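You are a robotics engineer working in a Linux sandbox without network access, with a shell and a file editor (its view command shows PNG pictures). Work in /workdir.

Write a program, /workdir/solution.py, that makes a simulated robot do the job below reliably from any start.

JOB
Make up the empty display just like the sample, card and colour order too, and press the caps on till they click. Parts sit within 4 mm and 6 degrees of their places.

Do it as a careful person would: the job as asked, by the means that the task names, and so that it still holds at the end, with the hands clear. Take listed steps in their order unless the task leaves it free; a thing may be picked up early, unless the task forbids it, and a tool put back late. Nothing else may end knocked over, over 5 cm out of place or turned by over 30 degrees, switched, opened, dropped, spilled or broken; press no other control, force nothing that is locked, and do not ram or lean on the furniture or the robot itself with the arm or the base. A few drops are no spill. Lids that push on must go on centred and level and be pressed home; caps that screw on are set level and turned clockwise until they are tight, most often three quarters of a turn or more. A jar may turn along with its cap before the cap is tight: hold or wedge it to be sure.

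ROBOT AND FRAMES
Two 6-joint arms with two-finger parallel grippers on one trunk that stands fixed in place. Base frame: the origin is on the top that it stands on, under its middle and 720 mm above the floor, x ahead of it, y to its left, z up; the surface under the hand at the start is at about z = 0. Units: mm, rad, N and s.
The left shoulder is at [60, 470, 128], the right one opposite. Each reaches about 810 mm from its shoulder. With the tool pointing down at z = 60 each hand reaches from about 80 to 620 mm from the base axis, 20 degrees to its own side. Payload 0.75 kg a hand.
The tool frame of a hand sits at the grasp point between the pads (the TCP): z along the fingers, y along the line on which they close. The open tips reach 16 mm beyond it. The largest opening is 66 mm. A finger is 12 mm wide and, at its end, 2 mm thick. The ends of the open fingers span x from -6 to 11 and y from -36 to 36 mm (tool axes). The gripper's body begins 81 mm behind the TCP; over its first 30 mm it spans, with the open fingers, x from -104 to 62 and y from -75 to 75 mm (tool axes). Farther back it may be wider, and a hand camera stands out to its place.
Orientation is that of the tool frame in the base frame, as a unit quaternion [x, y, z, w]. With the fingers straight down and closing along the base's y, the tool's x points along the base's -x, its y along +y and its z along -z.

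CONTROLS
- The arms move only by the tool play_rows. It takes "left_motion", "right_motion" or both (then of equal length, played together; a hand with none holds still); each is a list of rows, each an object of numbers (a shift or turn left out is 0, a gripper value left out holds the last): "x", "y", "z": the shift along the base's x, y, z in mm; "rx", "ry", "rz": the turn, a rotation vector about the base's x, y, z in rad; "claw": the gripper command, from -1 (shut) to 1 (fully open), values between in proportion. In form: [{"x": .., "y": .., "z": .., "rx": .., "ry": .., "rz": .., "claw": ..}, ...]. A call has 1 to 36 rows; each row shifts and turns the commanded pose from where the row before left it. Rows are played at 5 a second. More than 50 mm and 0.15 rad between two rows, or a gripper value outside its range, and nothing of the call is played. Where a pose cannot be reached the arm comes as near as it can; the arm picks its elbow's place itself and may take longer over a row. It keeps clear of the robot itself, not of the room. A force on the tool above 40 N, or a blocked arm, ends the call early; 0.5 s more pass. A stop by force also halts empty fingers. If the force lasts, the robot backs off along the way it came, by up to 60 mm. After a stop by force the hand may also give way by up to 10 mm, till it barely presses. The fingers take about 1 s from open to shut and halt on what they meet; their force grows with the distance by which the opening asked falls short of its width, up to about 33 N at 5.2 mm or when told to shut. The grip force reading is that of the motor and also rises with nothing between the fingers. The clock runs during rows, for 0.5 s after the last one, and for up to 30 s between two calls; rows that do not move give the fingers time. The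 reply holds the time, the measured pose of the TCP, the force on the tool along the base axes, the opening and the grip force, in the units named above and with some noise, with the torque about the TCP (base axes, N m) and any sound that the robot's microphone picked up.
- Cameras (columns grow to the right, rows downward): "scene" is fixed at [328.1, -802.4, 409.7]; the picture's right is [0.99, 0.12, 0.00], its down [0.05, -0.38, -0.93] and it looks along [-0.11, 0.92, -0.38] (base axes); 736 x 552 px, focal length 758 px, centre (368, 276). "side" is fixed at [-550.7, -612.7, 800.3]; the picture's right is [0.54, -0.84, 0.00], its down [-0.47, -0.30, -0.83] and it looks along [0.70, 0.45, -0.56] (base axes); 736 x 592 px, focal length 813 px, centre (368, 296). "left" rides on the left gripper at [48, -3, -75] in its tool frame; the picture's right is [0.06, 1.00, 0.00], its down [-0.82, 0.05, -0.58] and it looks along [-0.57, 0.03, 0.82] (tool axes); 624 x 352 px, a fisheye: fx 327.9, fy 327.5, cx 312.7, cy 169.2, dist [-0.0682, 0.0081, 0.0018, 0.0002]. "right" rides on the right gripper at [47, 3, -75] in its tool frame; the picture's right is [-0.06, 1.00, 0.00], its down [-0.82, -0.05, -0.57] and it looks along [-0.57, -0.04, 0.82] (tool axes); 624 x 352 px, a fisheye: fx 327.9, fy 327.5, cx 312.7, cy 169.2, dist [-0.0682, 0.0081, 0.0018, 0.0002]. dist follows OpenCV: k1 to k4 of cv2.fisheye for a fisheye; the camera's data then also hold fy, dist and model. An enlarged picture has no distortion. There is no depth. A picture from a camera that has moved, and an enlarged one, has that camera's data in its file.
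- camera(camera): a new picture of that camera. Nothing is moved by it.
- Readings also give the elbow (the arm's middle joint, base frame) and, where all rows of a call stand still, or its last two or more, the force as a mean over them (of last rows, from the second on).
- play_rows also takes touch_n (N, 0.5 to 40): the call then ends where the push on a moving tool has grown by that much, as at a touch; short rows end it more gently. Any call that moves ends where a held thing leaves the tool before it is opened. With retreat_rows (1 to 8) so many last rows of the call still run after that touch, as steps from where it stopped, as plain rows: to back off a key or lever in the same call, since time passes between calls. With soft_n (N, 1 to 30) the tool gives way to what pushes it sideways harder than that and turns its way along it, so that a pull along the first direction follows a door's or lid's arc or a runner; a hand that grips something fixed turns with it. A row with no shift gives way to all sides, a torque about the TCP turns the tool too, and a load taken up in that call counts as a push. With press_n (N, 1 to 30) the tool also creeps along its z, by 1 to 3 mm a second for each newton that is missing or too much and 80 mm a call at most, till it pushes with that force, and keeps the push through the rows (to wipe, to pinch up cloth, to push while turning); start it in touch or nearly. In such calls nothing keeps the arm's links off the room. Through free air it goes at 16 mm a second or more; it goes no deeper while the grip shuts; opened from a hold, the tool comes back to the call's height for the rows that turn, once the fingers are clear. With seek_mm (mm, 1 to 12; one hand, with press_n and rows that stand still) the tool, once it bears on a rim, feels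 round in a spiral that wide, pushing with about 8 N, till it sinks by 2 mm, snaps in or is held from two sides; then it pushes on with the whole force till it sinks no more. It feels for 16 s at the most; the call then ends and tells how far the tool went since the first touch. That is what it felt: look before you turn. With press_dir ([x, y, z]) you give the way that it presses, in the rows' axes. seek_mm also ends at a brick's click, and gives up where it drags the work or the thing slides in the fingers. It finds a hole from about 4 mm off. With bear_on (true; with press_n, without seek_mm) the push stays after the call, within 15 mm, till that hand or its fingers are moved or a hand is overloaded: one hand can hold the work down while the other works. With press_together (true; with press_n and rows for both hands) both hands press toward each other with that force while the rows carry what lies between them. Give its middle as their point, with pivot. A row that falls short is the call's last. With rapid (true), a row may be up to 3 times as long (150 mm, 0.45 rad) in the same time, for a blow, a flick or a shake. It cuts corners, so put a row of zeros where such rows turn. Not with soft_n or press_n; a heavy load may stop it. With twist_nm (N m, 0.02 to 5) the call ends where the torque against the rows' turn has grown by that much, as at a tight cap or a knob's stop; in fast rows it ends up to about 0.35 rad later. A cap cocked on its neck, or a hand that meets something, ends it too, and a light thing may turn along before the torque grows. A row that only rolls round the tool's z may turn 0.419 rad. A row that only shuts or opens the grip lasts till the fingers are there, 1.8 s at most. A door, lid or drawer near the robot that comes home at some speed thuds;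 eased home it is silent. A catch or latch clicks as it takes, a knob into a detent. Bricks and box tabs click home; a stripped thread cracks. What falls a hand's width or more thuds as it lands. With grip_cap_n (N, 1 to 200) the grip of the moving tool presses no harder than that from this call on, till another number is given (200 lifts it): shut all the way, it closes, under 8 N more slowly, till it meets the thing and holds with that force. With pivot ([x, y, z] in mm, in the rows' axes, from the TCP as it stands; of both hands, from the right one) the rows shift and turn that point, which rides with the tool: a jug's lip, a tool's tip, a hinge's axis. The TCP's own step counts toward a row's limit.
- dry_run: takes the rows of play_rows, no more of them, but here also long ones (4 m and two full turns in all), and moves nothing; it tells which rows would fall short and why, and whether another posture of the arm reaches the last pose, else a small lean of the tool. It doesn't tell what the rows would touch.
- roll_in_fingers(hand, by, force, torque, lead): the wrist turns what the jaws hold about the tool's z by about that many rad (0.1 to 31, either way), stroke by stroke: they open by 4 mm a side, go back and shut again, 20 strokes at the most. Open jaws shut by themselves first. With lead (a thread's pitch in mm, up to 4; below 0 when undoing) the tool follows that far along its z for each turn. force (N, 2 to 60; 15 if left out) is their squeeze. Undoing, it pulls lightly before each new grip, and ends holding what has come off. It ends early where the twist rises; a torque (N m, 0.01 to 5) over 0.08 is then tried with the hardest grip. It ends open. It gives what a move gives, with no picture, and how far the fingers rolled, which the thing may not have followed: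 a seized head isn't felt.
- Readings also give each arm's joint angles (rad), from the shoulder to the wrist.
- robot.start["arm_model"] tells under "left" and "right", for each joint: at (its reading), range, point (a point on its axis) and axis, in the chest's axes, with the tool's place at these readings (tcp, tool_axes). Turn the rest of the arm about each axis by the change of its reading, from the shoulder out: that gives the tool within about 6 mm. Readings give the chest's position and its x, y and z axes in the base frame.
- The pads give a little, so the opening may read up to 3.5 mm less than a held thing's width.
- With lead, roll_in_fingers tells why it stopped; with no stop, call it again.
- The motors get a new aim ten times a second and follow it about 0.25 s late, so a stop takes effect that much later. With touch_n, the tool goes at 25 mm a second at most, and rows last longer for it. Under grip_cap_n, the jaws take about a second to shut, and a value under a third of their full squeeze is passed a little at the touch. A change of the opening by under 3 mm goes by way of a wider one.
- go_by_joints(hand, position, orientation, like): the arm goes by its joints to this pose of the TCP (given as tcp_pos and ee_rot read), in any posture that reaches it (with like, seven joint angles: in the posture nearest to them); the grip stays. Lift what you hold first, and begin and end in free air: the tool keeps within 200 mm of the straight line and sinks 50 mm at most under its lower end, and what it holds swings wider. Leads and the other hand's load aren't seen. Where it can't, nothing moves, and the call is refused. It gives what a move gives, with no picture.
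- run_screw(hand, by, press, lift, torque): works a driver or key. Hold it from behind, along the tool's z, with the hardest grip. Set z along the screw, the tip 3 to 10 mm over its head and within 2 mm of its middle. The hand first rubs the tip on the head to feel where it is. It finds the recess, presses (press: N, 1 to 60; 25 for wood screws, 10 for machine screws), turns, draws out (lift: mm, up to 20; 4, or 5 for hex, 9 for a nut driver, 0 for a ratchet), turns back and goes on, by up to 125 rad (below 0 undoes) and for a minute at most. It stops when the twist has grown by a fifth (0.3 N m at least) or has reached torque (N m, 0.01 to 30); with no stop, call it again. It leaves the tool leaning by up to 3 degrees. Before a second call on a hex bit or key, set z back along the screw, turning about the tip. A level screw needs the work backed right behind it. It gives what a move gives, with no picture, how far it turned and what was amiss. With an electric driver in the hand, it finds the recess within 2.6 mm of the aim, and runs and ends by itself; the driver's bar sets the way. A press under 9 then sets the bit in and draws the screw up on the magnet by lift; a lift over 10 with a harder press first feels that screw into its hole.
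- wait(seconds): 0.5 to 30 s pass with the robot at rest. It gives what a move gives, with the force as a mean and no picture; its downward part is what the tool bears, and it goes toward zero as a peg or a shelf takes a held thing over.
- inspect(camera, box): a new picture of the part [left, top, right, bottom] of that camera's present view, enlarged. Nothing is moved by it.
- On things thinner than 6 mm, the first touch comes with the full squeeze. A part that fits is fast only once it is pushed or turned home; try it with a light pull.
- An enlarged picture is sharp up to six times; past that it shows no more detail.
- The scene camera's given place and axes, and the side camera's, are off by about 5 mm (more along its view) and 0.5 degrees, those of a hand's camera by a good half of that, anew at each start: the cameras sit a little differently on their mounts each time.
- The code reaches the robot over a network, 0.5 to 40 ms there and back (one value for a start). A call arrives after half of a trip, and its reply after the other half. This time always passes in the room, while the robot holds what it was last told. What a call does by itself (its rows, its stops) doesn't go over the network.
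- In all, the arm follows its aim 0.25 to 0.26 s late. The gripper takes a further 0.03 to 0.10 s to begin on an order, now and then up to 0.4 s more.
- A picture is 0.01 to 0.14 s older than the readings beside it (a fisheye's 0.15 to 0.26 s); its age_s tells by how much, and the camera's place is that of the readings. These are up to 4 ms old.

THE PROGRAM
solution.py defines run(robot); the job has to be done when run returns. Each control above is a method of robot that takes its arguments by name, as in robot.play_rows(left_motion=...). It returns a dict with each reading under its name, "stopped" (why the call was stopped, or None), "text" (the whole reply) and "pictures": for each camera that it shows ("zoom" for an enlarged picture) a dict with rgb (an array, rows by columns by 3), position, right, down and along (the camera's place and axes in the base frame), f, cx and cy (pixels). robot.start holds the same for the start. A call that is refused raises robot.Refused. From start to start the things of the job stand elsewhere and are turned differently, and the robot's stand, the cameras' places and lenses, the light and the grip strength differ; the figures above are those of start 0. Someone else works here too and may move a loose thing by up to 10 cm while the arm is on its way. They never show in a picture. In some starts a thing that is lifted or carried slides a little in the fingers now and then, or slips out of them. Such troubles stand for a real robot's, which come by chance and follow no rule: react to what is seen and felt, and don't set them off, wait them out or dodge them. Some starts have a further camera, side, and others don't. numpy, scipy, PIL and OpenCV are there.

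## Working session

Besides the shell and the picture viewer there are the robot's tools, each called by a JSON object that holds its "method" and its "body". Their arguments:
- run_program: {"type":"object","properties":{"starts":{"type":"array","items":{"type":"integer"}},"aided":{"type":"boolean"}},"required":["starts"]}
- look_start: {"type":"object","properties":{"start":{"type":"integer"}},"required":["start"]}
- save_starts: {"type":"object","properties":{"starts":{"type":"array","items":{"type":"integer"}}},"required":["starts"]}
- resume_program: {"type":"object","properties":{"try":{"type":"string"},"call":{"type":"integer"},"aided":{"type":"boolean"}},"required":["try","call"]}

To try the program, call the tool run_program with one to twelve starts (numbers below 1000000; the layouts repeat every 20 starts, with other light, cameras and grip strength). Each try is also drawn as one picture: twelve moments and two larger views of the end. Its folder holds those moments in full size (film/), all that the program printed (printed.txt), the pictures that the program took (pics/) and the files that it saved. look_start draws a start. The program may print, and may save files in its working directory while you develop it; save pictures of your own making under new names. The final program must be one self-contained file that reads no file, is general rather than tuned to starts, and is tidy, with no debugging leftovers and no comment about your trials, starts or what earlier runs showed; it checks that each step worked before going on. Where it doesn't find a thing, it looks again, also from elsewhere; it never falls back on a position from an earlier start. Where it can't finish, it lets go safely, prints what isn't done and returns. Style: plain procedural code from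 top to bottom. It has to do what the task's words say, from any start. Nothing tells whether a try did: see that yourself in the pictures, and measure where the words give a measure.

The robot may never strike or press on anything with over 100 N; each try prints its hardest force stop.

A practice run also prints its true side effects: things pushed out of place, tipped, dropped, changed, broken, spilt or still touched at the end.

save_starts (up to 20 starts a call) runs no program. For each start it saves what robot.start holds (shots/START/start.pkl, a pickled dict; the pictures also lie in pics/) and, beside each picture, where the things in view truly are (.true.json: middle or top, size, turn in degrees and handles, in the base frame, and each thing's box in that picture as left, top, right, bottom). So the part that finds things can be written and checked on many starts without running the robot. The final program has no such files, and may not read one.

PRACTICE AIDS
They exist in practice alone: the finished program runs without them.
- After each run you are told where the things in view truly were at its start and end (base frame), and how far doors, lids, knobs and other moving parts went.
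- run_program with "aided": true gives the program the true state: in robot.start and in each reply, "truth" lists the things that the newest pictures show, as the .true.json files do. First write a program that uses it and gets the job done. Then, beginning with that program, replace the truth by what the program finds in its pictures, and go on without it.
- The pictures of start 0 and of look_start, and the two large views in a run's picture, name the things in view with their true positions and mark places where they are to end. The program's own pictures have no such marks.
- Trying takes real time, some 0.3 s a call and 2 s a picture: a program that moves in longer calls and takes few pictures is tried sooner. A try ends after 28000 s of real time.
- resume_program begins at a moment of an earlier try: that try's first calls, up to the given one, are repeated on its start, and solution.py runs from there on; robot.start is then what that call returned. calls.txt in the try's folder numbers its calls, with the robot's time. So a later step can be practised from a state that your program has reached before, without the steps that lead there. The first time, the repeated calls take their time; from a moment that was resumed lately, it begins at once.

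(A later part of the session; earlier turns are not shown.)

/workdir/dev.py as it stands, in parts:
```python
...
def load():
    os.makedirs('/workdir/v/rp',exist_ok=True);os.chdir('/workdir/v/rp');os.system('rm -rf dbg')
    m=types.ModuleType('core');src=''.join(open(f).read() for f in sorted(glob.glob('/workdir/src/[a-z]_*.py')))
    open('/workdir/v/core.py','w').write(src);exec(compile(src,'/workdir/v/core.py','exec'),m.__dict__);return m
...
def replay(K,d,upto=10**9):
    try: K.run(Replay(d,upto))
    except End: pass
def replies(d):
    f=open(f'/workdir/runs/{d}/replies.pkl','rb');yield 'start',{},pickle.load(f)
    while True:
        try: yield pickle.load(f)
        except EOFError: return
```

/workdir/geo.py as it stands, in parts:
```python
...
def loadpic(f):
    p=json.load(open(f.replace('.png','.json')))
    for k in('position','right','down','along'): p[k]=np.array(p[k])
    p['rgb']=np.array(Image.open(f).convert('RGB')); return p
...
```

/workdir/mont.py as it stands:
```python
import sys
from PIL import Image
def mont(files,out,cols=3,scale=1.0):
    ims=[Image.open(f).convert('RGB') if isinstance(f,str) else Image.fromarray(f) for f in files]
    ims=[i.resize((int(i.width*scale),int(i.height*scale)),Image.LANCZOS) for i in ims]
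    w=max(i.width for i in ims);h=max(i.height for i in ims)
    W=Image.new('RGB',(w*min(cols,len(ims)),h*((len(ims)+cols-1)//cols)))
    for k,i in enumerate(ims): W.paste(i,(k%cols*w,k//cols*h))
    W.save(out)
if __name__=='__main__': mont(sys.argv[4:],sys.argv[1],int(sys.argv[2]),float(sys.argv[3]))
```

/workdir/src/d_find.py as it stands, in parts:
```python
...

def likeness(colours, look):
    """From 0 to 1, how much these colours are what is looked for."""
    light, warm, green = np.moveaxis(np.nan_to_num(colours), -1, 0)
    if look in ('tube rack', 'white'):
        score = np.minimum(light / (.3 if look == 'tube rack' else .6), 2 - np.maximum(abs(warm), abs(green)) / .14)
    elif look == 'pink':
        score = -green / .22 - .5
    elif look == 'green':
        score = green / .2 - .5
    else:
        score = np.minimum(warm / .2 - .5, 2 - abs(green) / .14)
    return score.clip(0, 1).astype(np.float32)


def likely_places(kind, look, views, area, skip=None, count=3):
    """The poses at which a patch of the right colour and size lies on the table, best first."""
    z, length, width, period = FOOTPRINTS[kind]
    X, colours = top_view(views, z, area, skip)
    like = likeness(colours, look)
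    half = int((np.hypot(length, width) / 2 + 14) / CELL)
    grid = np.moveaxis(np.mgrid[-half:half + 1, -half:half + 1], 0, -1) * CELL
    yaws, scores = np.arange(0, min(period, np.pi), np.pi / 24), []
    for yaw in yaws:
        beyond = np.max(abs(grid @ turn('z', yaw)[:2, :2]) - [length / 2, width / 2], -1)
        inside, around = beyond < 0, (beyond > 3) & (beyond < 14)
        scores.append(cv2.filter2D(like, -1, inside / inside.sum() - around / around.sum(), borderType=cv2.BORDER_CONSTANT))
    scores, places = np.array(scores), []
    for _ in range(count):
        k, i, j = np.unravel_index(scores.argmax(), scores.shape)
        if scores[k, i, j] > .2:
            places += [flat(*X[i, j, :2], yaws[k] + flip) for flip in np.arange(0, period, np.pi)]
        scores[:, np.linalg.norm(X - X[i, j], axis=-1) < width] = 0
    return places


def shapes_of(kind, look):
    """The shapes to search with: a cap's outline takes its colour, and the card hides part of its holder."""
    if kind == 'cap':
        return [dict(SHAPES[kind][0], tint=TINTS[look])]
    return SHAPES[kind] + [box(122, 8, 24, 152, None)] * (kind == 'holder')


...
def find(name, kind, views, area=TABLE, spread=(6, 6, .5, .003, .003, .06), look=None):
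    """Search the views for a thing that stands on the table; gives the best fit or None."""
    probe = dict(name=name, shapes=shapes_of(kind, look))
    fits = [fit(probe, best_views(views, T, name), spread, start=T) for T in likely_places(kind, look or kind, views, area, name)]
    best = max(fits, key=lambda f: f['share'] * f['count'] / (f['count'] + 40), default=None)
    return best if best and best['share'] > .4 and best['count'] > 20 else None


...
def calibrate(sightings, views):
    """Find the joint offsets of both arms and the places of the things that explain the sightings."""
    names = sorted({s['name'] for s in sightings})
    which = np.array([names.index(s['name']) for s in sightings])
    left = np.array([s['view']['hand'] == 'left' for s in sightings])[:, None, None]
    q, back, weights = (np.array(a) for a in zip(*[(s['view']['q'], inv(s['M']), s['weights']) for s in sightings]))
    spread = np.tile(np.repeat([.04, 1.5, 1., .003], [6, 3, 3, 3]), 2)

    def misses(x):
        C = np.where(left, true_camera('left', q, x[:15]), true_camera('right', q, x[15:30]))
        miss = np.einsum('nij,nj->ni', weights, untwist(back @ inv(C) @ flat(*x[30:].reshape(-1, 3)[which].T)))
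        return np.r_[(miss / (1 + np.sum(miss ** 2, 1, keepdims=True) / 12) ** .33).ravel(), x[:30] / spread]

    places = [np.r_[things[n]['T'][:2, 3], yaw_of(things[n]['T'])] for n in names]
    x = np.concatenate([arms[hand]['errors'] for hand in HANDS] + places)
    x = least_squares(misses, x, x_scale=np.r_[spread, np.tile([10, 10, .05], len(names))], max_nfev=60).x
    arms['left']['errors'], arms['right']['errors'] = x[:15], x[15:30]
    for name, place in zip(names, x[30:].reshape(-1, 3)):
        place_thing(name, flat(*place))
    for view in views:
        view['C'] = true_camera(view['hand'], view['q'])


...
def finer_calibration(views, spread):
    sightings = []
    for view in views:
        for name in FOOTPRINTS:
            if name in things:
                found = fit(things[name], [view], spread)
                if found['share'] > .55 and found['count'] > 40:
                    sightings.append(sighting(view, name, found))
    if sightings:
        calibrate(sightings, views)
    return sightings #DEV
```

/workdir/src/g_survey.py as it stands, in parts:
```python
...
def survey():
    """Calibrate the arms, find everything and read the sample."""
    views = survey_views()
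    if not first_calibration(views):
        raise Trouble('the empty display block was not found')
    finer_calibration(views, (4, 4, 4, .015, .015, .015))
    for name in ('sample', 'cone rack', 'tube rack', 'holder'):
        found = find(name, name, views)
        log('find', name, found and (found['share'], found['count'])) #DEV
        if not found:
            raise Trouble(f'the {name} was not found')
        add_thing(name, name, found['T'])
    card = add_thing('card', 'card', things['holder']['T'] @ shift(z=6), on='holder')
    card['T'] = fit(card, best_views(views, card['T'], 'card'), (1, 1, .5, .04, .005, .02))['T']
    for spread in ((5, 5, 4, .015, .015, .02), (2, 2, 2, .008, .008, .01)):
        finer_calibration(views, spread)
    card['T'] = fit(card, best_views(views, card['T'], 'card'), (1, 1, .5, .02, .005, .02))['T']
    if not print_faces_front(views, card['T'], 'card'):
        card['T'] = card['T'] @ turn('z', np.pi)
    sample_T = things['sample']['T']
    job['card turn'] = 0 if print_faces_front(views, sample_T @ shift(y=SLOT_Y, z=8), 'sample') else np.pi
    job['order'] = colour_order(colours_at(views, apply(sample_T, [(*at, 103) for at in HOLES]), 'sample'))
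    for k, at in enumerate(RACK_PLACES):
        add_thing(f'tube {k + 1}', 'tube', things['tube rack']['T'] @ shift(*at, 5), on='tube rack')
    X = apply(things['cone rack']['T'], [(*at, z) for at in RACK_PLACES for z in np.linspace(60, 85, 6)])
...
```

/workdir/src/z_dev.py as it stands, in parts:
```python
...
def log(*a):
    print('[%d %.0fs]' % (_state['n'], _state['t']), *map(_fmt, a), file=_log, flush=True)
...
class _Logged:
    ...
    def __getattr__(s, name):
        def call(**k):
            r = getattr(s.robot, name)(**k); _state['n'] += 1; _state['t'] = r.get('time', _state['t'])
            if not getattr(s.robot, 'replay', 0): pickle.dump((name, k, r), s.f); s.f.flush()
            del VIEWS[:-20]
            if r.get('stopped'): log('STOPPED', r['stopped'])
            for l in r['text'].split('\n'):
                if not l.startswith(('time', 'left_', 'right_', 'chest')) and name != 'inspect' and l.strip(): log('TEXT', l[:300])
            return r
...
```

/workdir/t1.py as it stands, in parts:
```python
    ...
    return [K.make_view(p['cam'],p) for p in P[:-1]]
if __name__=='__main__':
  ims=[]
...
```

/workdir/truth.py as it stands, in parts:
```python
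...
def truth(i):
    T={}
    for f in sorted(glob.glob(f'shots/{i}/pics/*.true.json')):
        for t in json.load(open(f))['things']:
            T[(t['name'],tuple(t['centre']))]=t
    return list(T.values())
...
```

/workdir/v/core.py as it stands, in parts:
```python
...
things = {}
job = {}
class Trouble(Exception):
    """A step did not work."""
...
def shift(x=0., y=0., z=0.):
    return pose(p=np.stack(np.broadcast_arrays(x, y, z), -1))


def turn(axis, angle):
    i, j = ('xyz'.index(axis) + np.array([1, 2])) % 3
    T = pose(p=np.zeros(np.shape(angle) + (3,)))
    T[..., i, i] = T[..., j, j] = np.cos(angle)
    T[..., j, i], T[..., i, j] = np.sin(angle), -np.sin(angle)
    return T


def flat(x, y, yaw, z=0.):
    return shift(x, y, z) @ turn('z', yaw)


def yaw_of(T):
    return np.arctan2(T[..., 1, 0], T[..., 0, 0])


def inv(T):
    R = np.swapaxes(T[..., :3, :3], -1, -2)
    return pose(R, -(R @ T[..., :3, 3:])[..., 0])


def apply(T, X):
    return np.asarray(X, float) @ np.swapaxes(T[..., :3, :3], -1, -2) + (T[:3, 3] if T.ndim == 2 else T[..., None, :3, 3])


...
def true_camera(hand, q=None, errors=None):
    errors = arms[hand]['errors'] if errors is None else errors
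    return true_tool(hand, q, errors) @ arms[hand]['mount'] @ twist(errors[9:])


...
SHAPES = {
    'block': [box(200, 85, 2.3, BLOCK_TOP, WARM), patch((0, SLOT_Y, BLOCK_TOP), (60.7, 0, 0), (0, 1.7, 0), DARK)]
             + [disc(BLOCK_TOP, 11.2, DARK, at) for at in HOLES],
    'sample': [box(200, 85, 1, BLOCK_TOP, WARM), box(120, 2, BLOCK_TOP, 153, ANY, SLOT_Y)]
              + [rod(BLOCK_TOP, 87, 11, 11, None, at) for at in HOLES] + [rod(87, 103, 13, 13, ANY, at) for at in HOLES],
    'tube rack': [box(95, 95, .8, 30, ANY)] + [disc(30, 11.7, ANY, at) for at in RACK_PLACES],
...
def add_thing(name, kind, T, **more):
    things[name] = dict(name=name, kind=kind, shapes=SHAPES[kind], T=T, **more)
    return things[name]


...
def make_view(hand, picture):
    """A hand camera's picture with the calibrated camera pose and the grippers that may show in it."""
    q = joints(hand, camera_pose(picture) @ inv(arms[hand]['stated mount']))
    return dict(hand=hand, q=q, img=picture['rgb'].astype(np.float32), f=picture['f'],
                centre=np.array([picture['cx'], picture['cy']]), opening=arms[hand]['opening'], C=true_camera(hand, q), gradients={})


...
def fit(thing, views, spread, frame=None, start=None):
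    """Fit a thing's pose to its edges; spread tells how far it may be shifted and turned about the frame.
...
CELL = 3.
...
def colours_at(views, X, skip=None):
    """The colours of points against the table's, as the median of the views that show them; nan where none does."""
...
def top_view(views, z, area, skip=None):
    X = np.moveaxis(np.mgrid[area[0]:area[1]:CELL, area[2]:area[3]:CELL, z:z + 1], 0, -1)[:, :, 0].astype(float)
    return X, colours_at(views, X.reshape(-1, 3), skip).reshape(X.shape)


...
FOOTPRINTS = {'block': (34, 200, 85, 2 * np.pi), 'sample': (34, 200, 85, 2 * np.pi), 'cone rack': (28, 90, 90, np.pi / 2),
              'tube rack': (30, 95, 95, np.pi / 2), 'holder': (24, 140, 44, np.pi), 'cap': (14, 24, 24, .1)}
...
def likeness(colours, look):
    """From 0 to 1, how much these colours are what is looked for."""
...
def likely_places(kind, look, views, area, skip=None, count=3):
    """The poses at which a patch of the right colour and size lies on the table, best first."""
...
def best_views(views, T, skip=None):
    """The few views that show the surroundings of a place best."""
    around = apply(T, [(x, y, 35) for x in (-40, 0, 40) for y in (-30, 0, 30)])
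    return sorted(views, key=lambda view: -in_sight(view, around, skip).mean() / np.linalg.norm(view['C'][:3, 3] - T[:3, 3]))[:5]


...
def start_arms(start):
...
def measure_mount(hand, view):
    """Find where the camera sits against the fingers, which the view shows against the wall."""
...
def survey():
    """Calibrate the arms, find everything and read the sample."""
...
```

```bash
cd /workdir && for s in 0 2 3; do grep -v '^ ' runs/010_start$s/log.txt | cut -c1-420; done; python3 mont.py v/a.png 3 .7 runs/010_start[023]/dbg/*
```

```text
[1 2s] TEXT right joints allow a turn about the tool's z of: [3.142, -2.793]
[2 7s] TEXT left joints allow a turn about the tool's z of: [2.793, -3.142]
[3 9s] TEXT left joints allow a turn about the tool's z of: [2.967, -2.967]
[4 9s] mount left 0.78 [ 2.13 -1.06  0.58 -0.    0.   -0.  ]
[5 15s] TEXT left joints allow a turn about the tool's z of: [1.222, -4.712]
[7 16s] TEXT left joints allow a turn about the tool's z of: [1.047, -4.887]
[9 19s] TEXT left joints allow a turn about the tool's z of: [0.524, -5.411]
[11 27s] TEXT left joints allow a turn about the tool's z of: [5.585, -0.524]
[12 28s] TEXT left joints allow a turn about the tool's z of: [5.76, -0.175]
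[14 31s] TEXT left joints allow a turn about the tool's z of: [4.538, -1.396]
[16 34s] TEXT left joints allow a turn about the tool's z of: [5.061, -0.873]
[18 36s] TEXT left joints allow a turn about the tool's z of: [5.236, -0.698]
[20 40s] TEXT left joints allow a turn about the tool's z of: [2.793, -3.142]
[21 43s] TEXT right joints allow a turn about the tool's z of: [2.967, -2.967]
[22 43s] mount right 1.00 [-1.52  0.06 -0.04 -0.   -0.    0.  ]
[23 48s] TEXT right joints allow a turn about the tool's z of: [4.887, -1.222]
[25 50s] TEXT right joints allow a turn about the tool's z of: [4.887, -1.047]
[27 52s] TEXT right joints allow a turn about the tool's z of: [5.411, -0.524]
[29 60s] TEXT right joints allow a turn about the tool's z of: [0.524, -5.411]
[30 62s] TEXT right joints allow a turn about the tool's z of: [0.349, -5.76]
[32 64s] TEXT right joints allow a turn about the tool's z of: [1.396, -4.538]
[34 67s] TEXT right joints allow a turn about the tool's z of: [0.873, -5.061]
[36 69s] TEXT right joints allow a turn about the tool's z of: [0.698, -5.236]
[38 74s] TEXT right joints allow a turn about the tool's z of: [3.142, -2.793]
[38 74s] find sample (0.64 1052)
[38 74s] find cone rack (0.78 408)
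[38 74s] find tube rack (0.83 793)
[38 74s] find holder (0.92 326)
[38 74s] print card (0.10 0.42)
[38 74s] print sample (0.43 0.10)
[38 74s] cones ((0.45 0.31 -0.26) (-0.11 0.31 0.47) (0.38 0.52 0.06) (0.63 0.10 0.03)) (brown pink white green)
[38 74s] find brown (0.87 142)
[38 74s] find pink (0.90 149)
[38 74s] find white (0.89 147)
[38 74s] find green (0.83 149)
[38 74s] things {'block': [233.1, -105.6, 0.0], 'sample': [627.0, -54.5, 0.0], 'cone rack': [326.4, -260.3, 0.0], 'tube rack': [287.3, 192.0, 0.0], 'holder': [493.5, 114.2, 0.0], 'card': [493.5, 114.0, 5.8], 'tube 1': [254.7, 205.8, 5.0], 'tube 2': [273.6, 159.5, 5.0], 'tube 3': [301.1, 224.6, 5.0], 'tube 4': [319.9, 178.3, 5.0], 'pink cone': [300.5, -236.3, 6.0], 'green cone': [302.4, -286.2, 6.0], 'brown cone': [35
[38 74s] real 124.91 cpu 23.29
[1 3s] TEXT right joints allow a turn about the tool's z of: [3.142, -2.793]
[2 7s] TEXT left joints allow a turn about the tool's z of: [2.793, -3.142]
[3 10s] TEXT left joints allow a turn about the tool's z of: [2.967, -2.967]
[4 10s] mount left 1.00 [-0.46  0.14 -7.28 -0.    0.    0.  ]
[5 15s] TEXT left joints allow a turn about the tool's z of: [1.222, -4.712]
[7 17s] TEXT left joints allow a turn about the tool's z of: [1.047, -4.887]
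[9 19s] TEXT left joints allow a turn about the tool's z of: [0.524, -5.411]
[11 27s] TEXT left joints allow a turn about the tool's z of: [5.585, -0.524]
[12 29s] TEXT left joints allow a turn about the tool's z of: [5.76, -0.175]
[14 32s] TEXT left joints allow a turn about the tool's z of: [4.538, -1.396]
[16 34s] TEXT left joints allow a turn about the tool's z of: [5.061, -0.873]
[18 36s] TEXT left joints allow a turn about the tool's z of: [5.236, -0.698]
[20 41s] TEXT left joints allow a turn about the tool's z of: [2.793, -3.142]
[21 44s] TEXT right joints allow a turn about the tool's z of: [2.967, -2.967]
[22 44s] mount right 1.00 [ 0.18 -0.47  2.45 -0.   -0.    0.  ]
[23 49s] TEXT right joints allow a turn about the tool's z of: [4.887, -1.222]
[25 51s] TEXT right joints allow a turn about the tool's z of: [4.887, -1.047]
[27 53s] TEXT right joints allow a turn about the tool's z of: [5.411, -0.524]
[29 61s] TEXT right joints allow a turn about the tool's z of: [0.524, -5.411]
[30 63s] TEXT right joints allow a turn about the tool's z of: [0.349, -5.76]
[32 66s] TEXT right joints allow a turn about the tool's z of: [1.396, -4.538]
[34 68s] TEXT right joints allow a turn about the tool's z of: [1.047, -5.061]
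[36 70s] TEXT right joints allow a turn about the tool's z of: [0.698, -5.236]
[38 75s] TEXT right joints allow a turn about the tool's z of: [3.142, -2.793]
[38 75s] find sample (0.72 1285)
[38 75s] find cone rack (0.89 374)
[38 75s] find tube rack None
[38 75s] Traceback (most recent call last):
<run_path>.Trouble: the tube rack was not found

[38 75s] real 114.19 cpu 11.95
[1 2s] TEXT right joints allow a turn about the tool's z of: [3.142, -2.793]
[2 6s] TEXT left joints allow a turn about the tool's z of: [2.793, -3.142]
[3 9s] TEXT left joints allow a turn about the tool's z of: [2.967, -2.967]
[4 9s] mount left 1.00 [ 1.29 -1.05  0.61 -0.    0.   -0.  ]
[5 14s] TEXT left joints allow a turn about the tool's z of: [1.222, -4.887]
[7 16s] TEXT left joints allow a turn about the tool's z of: [1.047, -4.887]
[9 19s] TEXT left joints allow a turn about the tool's z of: [0.524, -5.411]
[11 26s] TEXT left joints allow a turn about the tool's z of: [5.411, -0.524]
[12 28s] TEXT left joints allow a turn about the tool's z of: [5.76, -0.349]
[14 31s] TEXT left joints allow a turn about the tool's z of: [4.538, -1.396]
[16 34s] TEXT left joints allow a turn about the tool's z of: [5.061, -0.873]
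[18 36s] TEXT left joints allow a turn about the tool's z of: [5.236, -0.698]
[20 40s] TEXT left joints allow a turn about the tool's z of: [2.793, -3.142]
[21 43s] TEXT right joints allow a turn about the tool's z of: [2.967, -2.967]
[22 43s] mount right 0.94 [ 0.  -1.5 -2.4  0.  -0.  -0. ]
[23 48s] TEXT right joints allow a turn about the tool's z of: [4.887, -1.222]
[25 50s] TEXT right joints allow a turn about the tool's z of: [4.887, -1.047]
[27 53s] TEXT right joints allow a turn about the tool's z of: [5.411, -0.524]
[29 60s] TEXT right joints allow a turn about the tool's z of: [0.524, -5.411]
[30 62s] TEXT right joints allow a turn about the tool's z of: [0.349, -5.76]
[32 65s] TEXT right joints allow a turn about the tool's z of: [1.396, -4.538]
[34 67s] TEXT right joints allow a turn about the tool's z of: [0.873, -5.061]
[36 69s] TEXT right joints allow a turn about the tool's z of: [0.698, -5.236]
[38 74s] TEXT right joints allow a turn about the tool's z of: [3.142, -2.793]
[38 74s] find sample None
[38 74s] Traceback (most recent call last):
<run_path>.Trouble: the sample was not found

[38 74s] real 108.23 cpu 10.75
```

View /workdir/v/a.png

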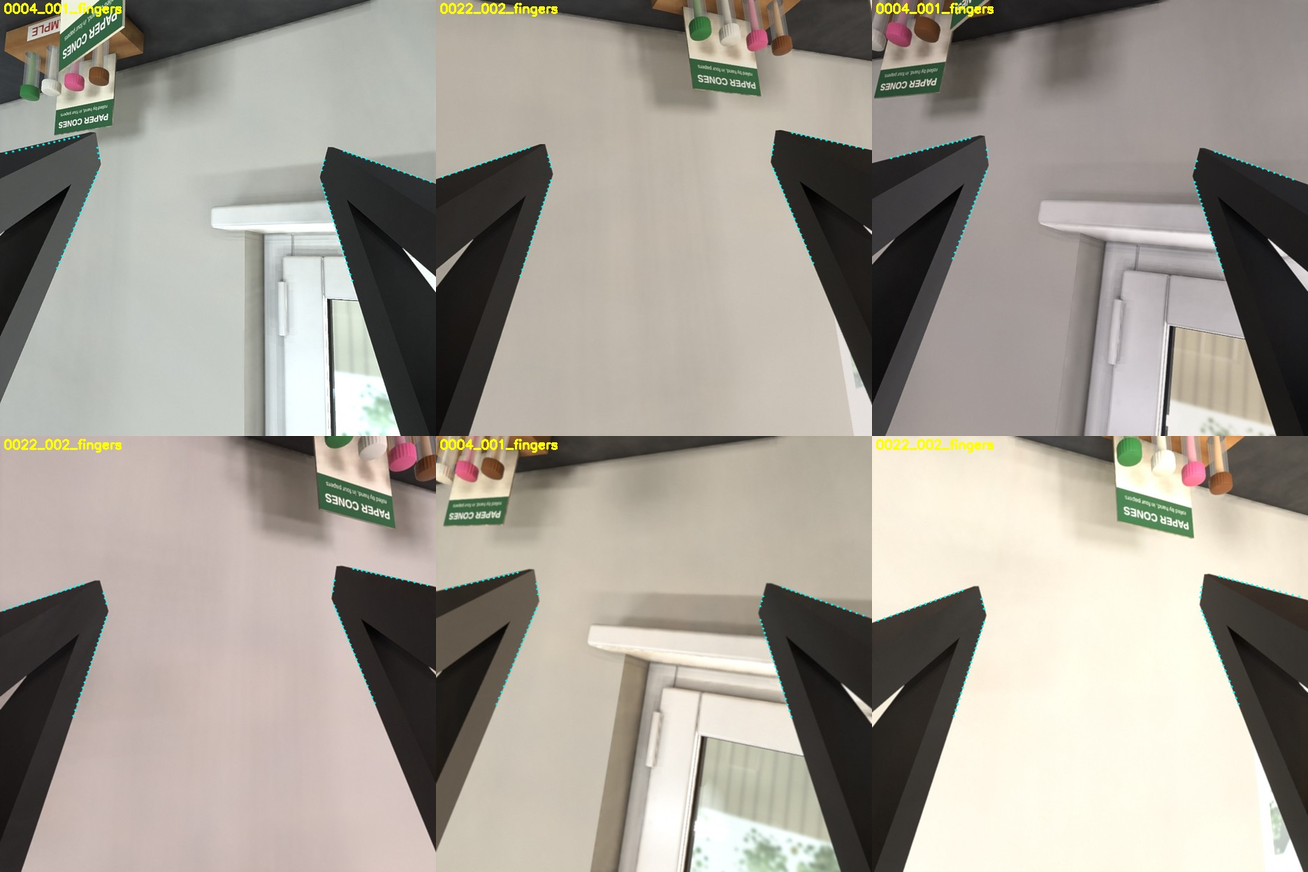

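```bash
cd /workdir && sed -i "s/and name != 'inspect' and l.strip()/and name != 'inspect' and l.strip() and 'joints allow' not in l/" src/z_dev.py && cat > t3.py <<'E'
from dev import *
K=load();ims=[]
for d,n in (('010_start2','tube rack'),('010_start3','sample')):
    replay(K,d);V=[v for v in K.VIEWS if v['f']<300]
    X,c=K.top_view(V,K.FOOTPRINTS[n][0],K.TABLE,n)
    ims.append(np.clip(np.nan_to_num(c)[::-1,::-1][...,[1,2,0]]*[200,250,100]+100,0,255).astype(np.uint8))
    ims.append(np.repeat(K.likeness(c,n)[::-1,::-1,None]*255,3,2).astype(np.uint8))
    for T in K.likely_places(n,n,V,K.TABLE,n):
        f=K.fit(dict(name=n,shapes=K.SHAPES[n]),K.best_views(V,T,n),(6, 6, .5, .003, .003, .06),start=T);print(T[:2,3],K.yaw_of(T),f['share'],f['count'],f['T'][:2,3])
    if n=='tube rack': print(K.colours_at(V,np.array([[197.,227,30],[197,150,0],[260,227,0],[130,227,0]])))
mont(ims,'/workdir/v/a.png',2,1.8)
E
python3 t3.py 2>&1 | grep -v '^ \|CRASH\|Trouble\|^$'
```

```text
Traceback (most recent call last):
IndexError: index -1 is out of bounds for axis 0 with size 0
```

View /workdir/v/a.png

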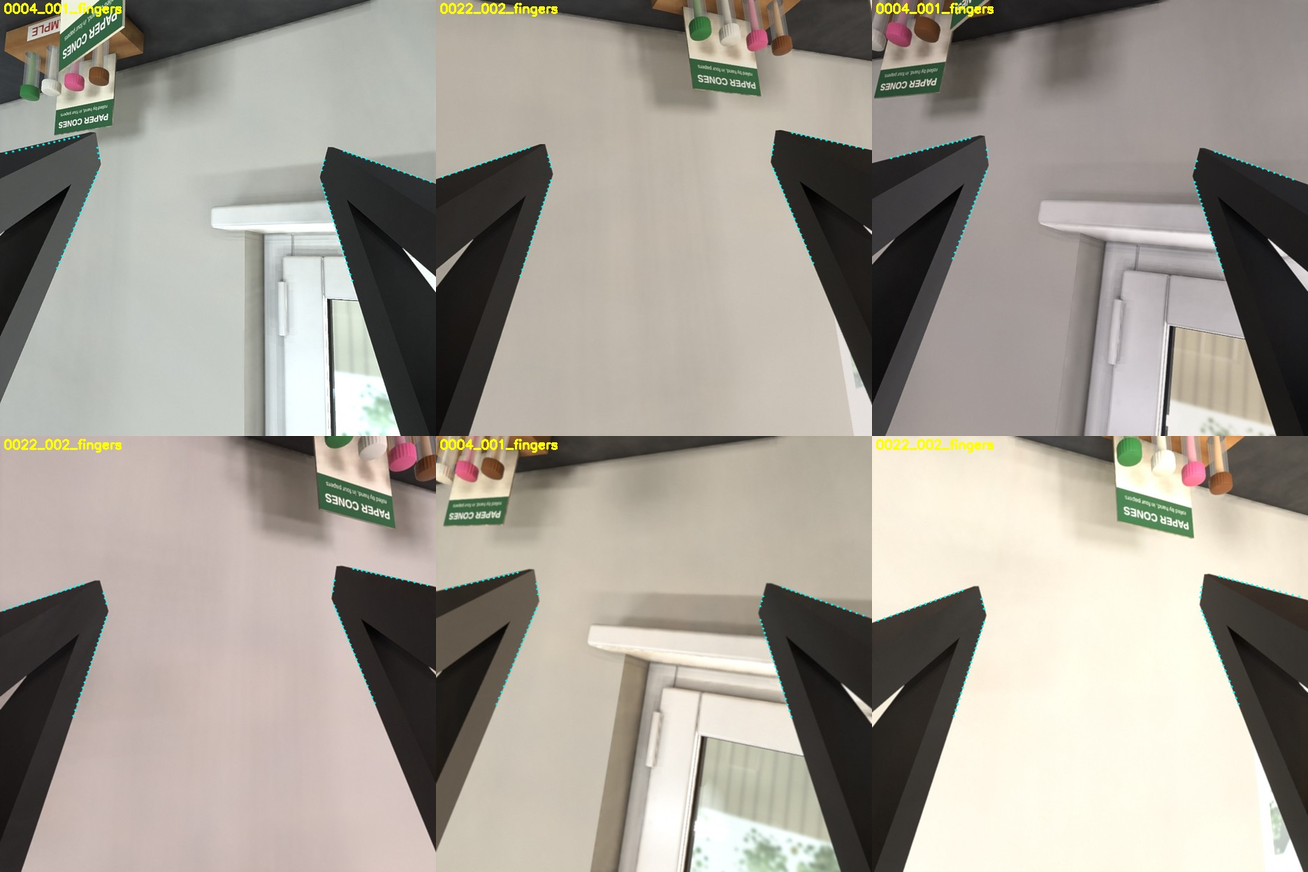

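```bash
cd /workdir && tail -12 v/rp/log.txt | cut -c1-200; ls -la runs/010_start2/ | head -20
```

```text
total 5052
drwxr-xr-x  5 agent agent    4096 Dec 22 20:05 .
drwxr-xr-x 24 agent agent    4096 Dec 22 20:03 ..
-rw-r--r--  1 agent agent     715 Jan  1  1970 calls.txt
drwxr-xr-x  2 agent agent    4096 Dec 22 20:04 dbg
drwxr-xr-x  2 agent agent    4096 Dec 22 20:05 film
-rw-r--r--  1 agent agent 1239775 Jan  1  1970 film.png
-rw-r--r--  1 agent agent    2317 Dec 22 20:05 log.txt
drwxr-xr-x  2 agent agent    4096 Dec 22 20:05 pics
-rw-r--r--  1 agent agent     343 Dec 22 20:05 printed.txt
-rw-r--r--  1 agent agent 3849063 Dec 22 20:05 replies.pkl
-rw-r--r--  1 agent agent   47798 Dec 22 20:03 solution.py
```

```bash
cd /workdir && sed -i "s/if not getattr(s.robot, 'replay', 0):/if type(s.robot).__name__ != 'Replay':/" src/z_dev.py && cat > t3.py <<'E'
from dev import *
from geo import loadpic
K=load();ims=[]
def views_of(d):
    K.things.clear();K.job.update(mounts={})
    if d<'010':
        P=pickle.load(open(f'/workdir/runs/{d}/log.pkl','rb'))['pics'];K.start_arms(dict(P[-1]['start'],pictures=P[-1]['cams']));return [K.make_view(p['cam'],p) for p in P[:-1]]
    K.start_arms(next(replies(d))[2]);P=[loadpic(f) for f in sorted(glob.glob(f'/workdir/runs/{d}/pics/*zoom.png'))[:16]];V=[]
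    for h,ps in zip(K.HANDS,(P[:8],P[8:])):
        K.measure_mount(h,K.make_view(h,ps[0]));V+=[K.make_view(h,p) for p in ps[1:]]
    return V
if __name__=='__main__':
  for d,n in (('010_start2','tube rack'),('010_start3','sample')):
    V=views_of(d);K.survey_views=lambda:V
    try: K.survey()
    except K.Trouble as e: print(e)
    X,c=K.top_view(V,K.FOOTPRINTS[n][0],K.TABLE,n)
    ims.append(np.clip(np.nan_to_num(c)[::-1,::-1][...,[1,2,0]]*[200,250,100]+100,0,255).astype(np.uint8))
    ims.append(np.repeat(K.likeness(c,n)[::-1,::-1,None]*255,3,2).astype(np.uint8))
    for T in K.likely_places(n,n,V,K.TABLE,n):
        f=K.fit(dict(name=n,shapes=K.SHAPES[n]),K.best_views(V,T,n),(6, 6, .5, .003, .003, .06),start=T);print(T[:2,3],K.yaw_of(T),f['share'],f['count'],f['T'][:2,3])
    if n=='tube rack': print(K.colours_at(V,np.array([[197.,227,30],[197,150,0],[260,227,0],[130,227,0]])))
  mont(ims,'/workdir/v/a.png',2,1.8)
E
python3 t3.py
```

```text
the tube rack was not found
[ 680. -495.] 0.0 0.07096774193548387 310 [ 676.55 -494.82]
[683. 432.] 0.0 0.05449591280653951 367 [675.69 433.88]
[ 680. -132.] 0.0 0.09741550695825049 503 [ 672.79 -133.16]
[[ 0.58 -0.08  0.  ]
 [ 0.01 -0.03 -0.  ]
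 [ 0.15 -0.   -0.  ]
 [ 0.53 -0.07 -0.  ]]
the sample was not found
[575. -96.] 1.4398966328953218 0.2601787487586892 1007 [ 588.75 -111.68]
[575. -96.] -1.7016960206944713 0.33277310924369746 1190 [591.32 -84.27]
[ 392. -306.] 1.7016960206944711 0.11659574468085106 1175 [ 392.74 -304.38]
[ 392. -306.] -1.4398966328953222 0.13257243195785778 1139 [ 388.59 -306.16]
[ 560. -180.] 1.308996938995747 0.20603015075376885 995 [ 563.33 -172.07]
[ 560. -180.] -1.832595714594046 0.26871055004508565 1109 [ 570.33 -176.24]
```

View /workdir/v/a.png

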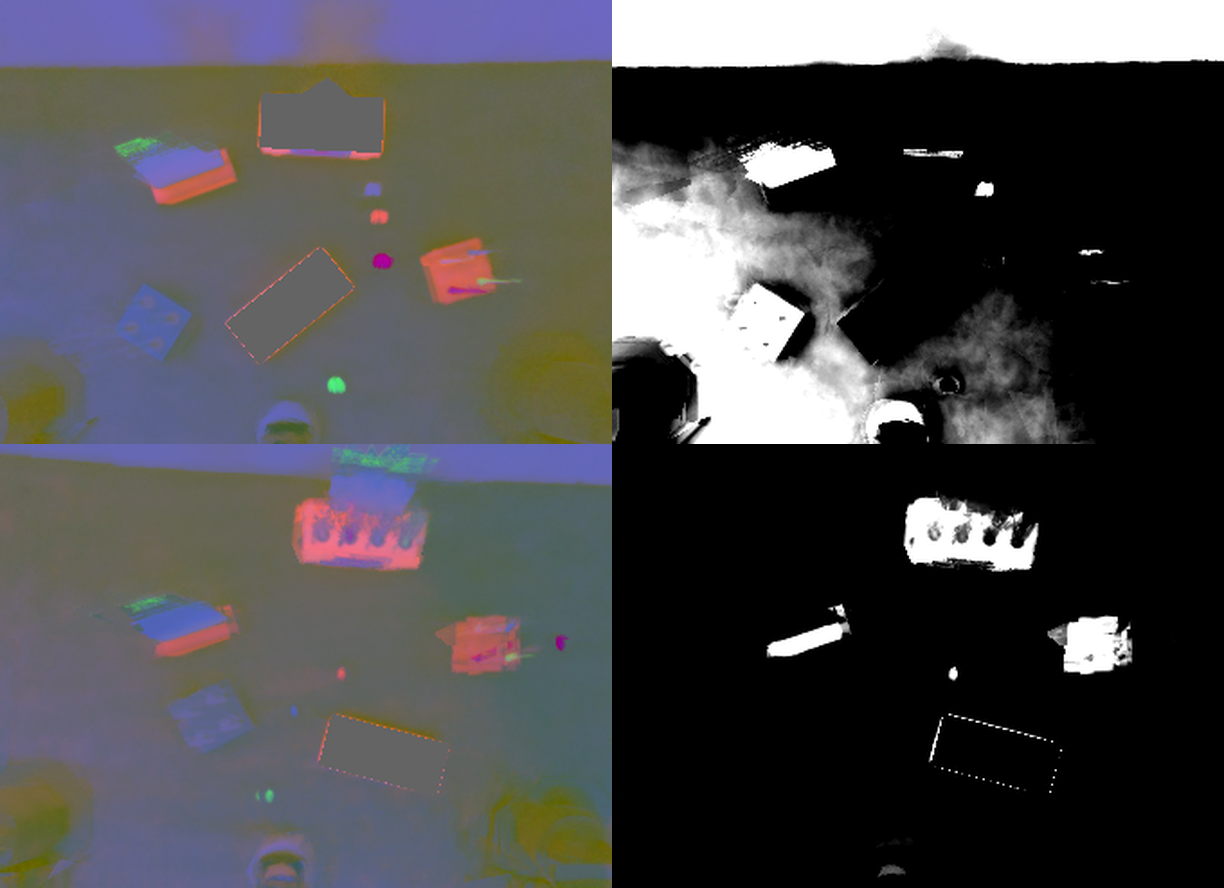

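```bash
cd /workdir/src && python3 - <<'E'
s=open('d_find.py').read()
a=s.index('def likeness');b=s.index('def shapes_of')
s=s[:a]+'''def likeness(colours, look):
    """From 0 to 1, how much these colours are what is looked for."""
    light, warm, green = np.moveaxis(np.nan_to_num(colours), -1, 0)
    if look in ('tube rack', 'white'):
        light = light - cv2.medianBlur((light * 80 + 100).clip(0, 255).astype(np.uint8), 61) / 80 + 1.25
        score = np.minimum(light / .45, 2 - np.maximum(abs(warm), abs(green)) / .16)
    elif look == 'pink':
        score = -green / .2 - .4
    elif look == 'green':
        score = green / .2 - .4
    else:
        score = np.minimum(warm / .2 - .5, 2 - abs(green) / .14)
    return score.clip(0, 1).astype(np.float32)


def edge_strength(colours, direction):
    """From 0 to 1, how clearly a top view changes along this direction."""
    gx, gy = (np.nan_to_num(np.gradient(colours, axis=k)) for k in (0, 1))
    along, across = (np.sum((gx * a + gy * b) ** 2, -1) for a, b in (direction, (direction[1], -direction[0])))
    return (along / (along + 4 * across + .002)).astype(np.float32)


def likely_places(kind, look, views, area, skip=None):
    """The poses at which a patch of the right colour and size lies on the table, best first."""
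    z, length, width, period = FOOTPRINTS[kind]
    X, colours = top_view(views, z, area, skip)
    like = likeness(colours, look)
    half = int((np.hypot(length, width) / 2 + 14) / CELL)
    grid = np.moveaxis(np.mgrid[-half:half + 1, -half:half + 1], 0, -1) * CELL
    yaws, scores = np.arange(0, min(period, np.pi), np.pi / 24), []
    for yaw in yaws:
        axes = turn('z', yaw)[:2, :2]
        off = abs(grid @ axes) - [length / 2, width / 2]
        inside, around = off.max(-1) < 0, abs(off.max(-1) - 8.5) < 5.5
        terms = [(like, inside / inside.sum() - around / around.sum())]
        for k in (0, 1) if kind == 'tube rack' else ():
            side = (abs(off[..., k]) < CELL) & (off[..., 1 - k] < 0)
            terms.append((edge_strength(colours, axes[:, k]), side / side.sum()))
        scores.append(sum(cv2.filter2D(image, -1, kernel, borderType=cv2.BORDER_CONSTANT) for image, kernel in terms))
    scores, places = np.array(scores), []
    if 'sample' in things:
        scores[:, apply(inv(things['sample']['T']), X)[..., 1] > 60] = 0
    for _ in range(3):
        k, i, j = np.unravel_index(scores.argmax(), scores.shape)
        if scores[k, i, j] > max(.2, .5 * scores.max() if places else 0):
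            places += [flat(*X[i, j, :2], yaws[k] + flip) for flip in np.arange(0, period, np.pi)]
        scores[:, np.linalg.norm(X - X[i, j], axis=-1) < width] = 0
    return places


'''.replace("max(.2, .5 * scores.max() if places else 0)",".2")+s[b:]
s=s.replace('''    for view in views:
        view['C'] = true_camera(view['hand'], view['q'])
''','''    fitting = np.linalg.norm(misses(x)[:-30].reshape(-1, 6), axis=1) < 3
    for view in views:
        view['C'] = true_camera(view['hand'], view['q'])
        view['trusted'] = any(ok and s['view'] is view for s, ok in zip(sightings, fitting))
    log('calibrated', [int(v['trusted']) for v in views], len(sightings), fitting.sum()) #DEV
''')
s=s.replace("    return sightings #DEV\n","")
open('d_find.py','w').write(s)
s=open('g_survey.py').read()
a=s.index("    finer_calibration(views, (4, 4, 4, .015");b=s.index("    card['T'] = fit(card, best_views(views, card['T'], 'card'), (1, 1, .5, .02, .005, .02))")
s=s[:a]+'''    for spread in ((12, 12, 8, .03, .03, .04), (4, 4, 3, .012, .012, .015), (2, 2, 2, .008, .008, .01)):
        for name in ('sample', 'cone rack', 'holder', 'tube rack'):
            found = name not in things and find(name, name, [view for view in views if view['trusted']] or views)
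            log('find', name, found and (found['share'], found['count'])) #DEV
            if found:
                add_thing(name, name, found['T'])
        if 'holder' in things and 'card' not in things:
            card = add_thing('card', 'card', things['holder']['T'] @ shift(z=6), on='holder')
        finer_calibration(views, spread)
    for name in ('sample', 'cone rack', 'holder', 'tube rack'):
        if name not in things:
            raise Trouble(f'the {name} was not found')
'''+s[b:]
open('g_survey.py','w').write(s)
E
cd /workdir; cat > t4.py <<'E'
from t3 import *
os.chdir('/workdir');from truth import truth;TR={d:truth(int(d.split('start')[1])%20) for d in sys.argv[1:]};os.chdir('v/rp')
NM={'display block':'block','sample display':'sample','card holder':'holder','header card':'card'}
for d in sys.argv[1:]:
    V=views_of(d);K.survey_views=lambda:V;t=time.time();K.log(d)
    try: K.survey()
    except K.Trouble as e: print(e)
    T={NM.get(t['name'],t['name']):t for t in TR[d]};N=[n for n in T if n in K.things];A=np.array([K.things[n]['T'][:2,3] for n in N]);B=np.array([T[n]['centre'][:2] for n in N])
    M=np.linalg.lstsq(np.c_[A,A[:,0]*0+1],B,rcond=None)[0];e=np.linalg.norm(np.c_[A,A[:,0]*0+1]@M-B,axis=1)
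    print(d,'%.0fs'%(time.time()-t),len(K.things),'max err',e.max().round(1),N[e.argmax()],'off',(A-B).mean(0),K.job.get('order'),K.job.get('card turn'),[round((np.degrees(K.yaw_of(K.things[n]['T']))-T[n]['yaw']+180)%360-180) for n in('block','card') if n in N])
E
python3 t4.py 010_start{0,2,3} 009_start{1,4,5,6,9}; grep -v 'False\|things\|mount' v/rp/log.txt | cut -c8-200 | awk '{printf "%s | ", $0} /green \(/{print ""}' | sed 's/find //g; s/calibrated//g' | cut -c1-700
```

```text
010_start0 29s 18 max err 1.4 card off [2.03 2.6 ] ['brown', 'pink', 'white', 'green'] 0 [1, 0]
010_start2 25s 18 max err 1.1 card off [-2.09 -0.03] ['brown', 'pink', 'white', 'green'] 0 [1, 0]
010_start3 26s 18 max err 1.1 card off [ 0.12 -2.59] ['brown', 'pink', 'white', 'green'] 0 [0, 0]
009_start1 29s 18 max err 1.0 card off [4.89 2.65] ['brown', 'pink', 'white', 'green'] 0 [1, 1]
009_start4 27s 18 max err 1.2 card off [4.39 4.22] ['brown', 'pink', 'white', 'green'] 0 [1, 0]
009_start5 24s 18 max err 2.1 card off [ 0.94 -0.41] ['brown', 'pink', 'white', 'green'] 0 [1, 0]
009_start6 22s 18 max err 0.6 block off [7.08 0.52] ['brown', 'pink', 'white', 'green'] 0 [0, 0]
009_start9 22s 18 max err 1.7 card off [-3.    2.78] ['brown', 'pink', 'white', 'green'] 0 [0, 0]
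010_start0 |  (0 1 0 1 1 1 1 1 1 0 1 1 0 1) 11 10 | sample (0.65 1030) | cone rack (0.79 373) | holder (0.83 308) | tube rack (0.76 743) |  (1 1 1 1 1 1 1 1 1 1 1 1 1 1) 55 55 |  (1 1 1 1 1 1 1 1 1 1 1 1 1 1) 55 55 |  (1 1 1 1 1 1 1 1 1 1 1 1 1 1) 55 55 | print card (0.10 0.36) | print sample (0.43 0.10) | cones ((0.45 0.31 -0.26) (-0.12 0.31 0.47) (0.38 0.51 0.06) (0.63 0.10 0.03)) (brown pink white green) | brown (0.88 141) | pink (0.90 149) | white (0.89 147) | green (0.83 149) | 
010_start2 |  (0 1 0 1 1 0 1 0 1 0 1 1 1 1) 10 9 | sample (0.65 1146) | cone rack (0.89 374) | holder (0.81 251) | tube rack (0.76 727) |  (1 1 1 1 1 1 1 1 1 1 1 1 1 1) 58 58 |  (1 1 1 1 1 1 1 1 1 1 1 1 1 1) 58 58 |  (1 1 1 1 1 1 1 1 1 1 1 1 1 1) 58 58 | print card (0.10 0.39) | print sample (0.40 0.10) | cones ((0.15 0.45 -0.35) (-0.36 0.34 0.56) (-0.00 0.80 0.08) (0.40 0.18 0.04)) (brown pink white green) | brown (0.93 151) | pink (0.89 154) | white (0.88 150) | green (0.88 146) | 
010_start3 |  (0 0 0 1 0 0 0 1 0 1 1 1 0 1) 7 6 | sample (0.71 756) | cone rack (0.71 270) | holder (0.76 244) | tube rack (0.64 606) |  (1 1 1 1 1 1 1 1 1 1 1 1 1 1) 50 50 |  (1 1 1 1 1 1 1 1 1 1 1 1 1 1) 53 53 |  (1 1 1 1 1 1 1 1 1 1 1 1 1 1) 52 52 | print card (0.10 0.25) | print sample (0.38 0.10) | cones ((0.12 0.44 -0.35) (-0.51 0.35 0.55) (0.19 0.63 0.07) (0.58 0.05 0.02)) (brown pink white green) | brown (0.89 150) | pink (0.87 126) | white (0.97 150) | green (0.88 153) | 
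009_start1 |  (1 0 1 1 0 0 0 0 0 0 1 0 1 1) 6 6 | sample (0.63 767) | cone rack (0.66 390) | holder (0.80 288) | tube rack (0.83 594) |  (1 1 1 1 1 1 1 1 1 1 1 1 1 1) 53 53 |  (1 1 1 1 1 1 1 1 1 1 1 1 1 1) 53 53 |  (1 1 1 1 1 1 1 1 1 1 1 1 1 1) 53 53 | print card (0.10 0.25) | print sample (0.40 0.10) | cones ((0.42 0.26 -0.23) (0.23 0.21 0.34) (0.37 0.46 0.06) (0.63 0.04 0.02)) (brown pink white green) | brown (0.87 142) | pink (0.93 154) | white (0.86 152) | green (0.88 149) | 
009_start4 |  (1 1 1 0 0 0 0 1 1 1 0 0 1 0) 8 7 | sample (0.76 1085) | cone rack (0.70 342) | holder (0.86 312) | tube rack (0.85 533) |  (1 1 1 1 1 1 1 1 1 1 1 1 1 1) 56 56 |  (1 1 1 1 1 1 1 1 1 1 1 1 1 1) 56 56 |  (1 1 1 1 1 1 1 1 1 1 1 1 1 1) 57 57 | print card (0.10 0.37) | print sample (0.41 0.10) | cones ((-0.09 0.48 -0.39) (-0.64 0.41 0.56) (0.15 0.59 0.10) (0.52 0.08 0.02)) (brown pink white green) | brown (0.89 158) | pink (0.83 145) | white (0.91 166) | green (0.71 143) | 
009_start5 |  (0 1 1 0 1 1 1 0 1 1 1 1 1 1) 11 11 | sample (0.64 1132) | cone rack (0.65 405) | holder (0.64 345) | tube rack (0.67 741) |  (1 1 1 1 1 1 1 1 1 1 1 1 1 1) 58 58 |  (1 1 1 1 1 1 1 1 1 1 1 1 1 1) 58 58 |  (1 1 1 1 1 1 1 1 1 1 1 1 1 1) 58 58 | print card (0.10 0.31) | print sample (0.38 0.10) | cones ((0.62 0.17 -0.18) (0.51 0.17 0.28) (0.64 0.32 0.07) (0.77 0.05 0.03)) (brown pink white green) | brown (0.82 153) | pink (0.71 142) | white (0.77 154) | green (0.84 154) | 
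009_start6 |  (1 1 1 0 0 0 0 1 1 1 0 0 0 0) 6 6 | sample (0.65 1003) | cone rack (0.94 330) | holder (0.92 245) | tube rack (0.78 508) |  (1 1 1 1 1 1 1 1 1 1 1 1 1 1) 60 60 |  (1 1 1 1 1 1 1 1 1 1 1 1 1 1) 60 60 |  (1 1 1 1 1 1 1 1 1 1 1 1 1 1) 60 60 | print card (0.10 0.25) | print sample (0.40 0.10) | cones ((-0.17 0.51 -0.43) (-0.48 0.32 0.57) (-0.07 0.70 0.07) (0.43 0.09 0.02)) (brown pink white green) | brown (0.87 159) | pink (0.87 147) | white (0.79 135) | green (0.90 141) | 
009_start9 |  (0 1 0 1 0 0 0 0 1 1 0 1 0 1) 7 6 | sample (0.60 956) | cone rack (0.85 393) | holder (0.63 263) | tube rack (0.82 463) |  (1 1 1 1 1 1 1 1 1 1 1 1 1 1) 60 60 |  (1 1 1 1 1 1 1 1 1 1 1 1 1 1) 60 60 |  (1 1 1 1 1 1 1 1 1 1 1 1 1 1) 60 60 | print card (0.10 0.31) | print sample (0.40 0.10) | cones ((0.50 0.17 -0.17) (0.38 0.22 0.31) (0.53 0.35 0.10) (0.72 -0.05 0.05)) (brown pink white green) | brown (0.90 116) | pink (0.91 144) | white (0.82 147) | green (0.92 157) | 
```

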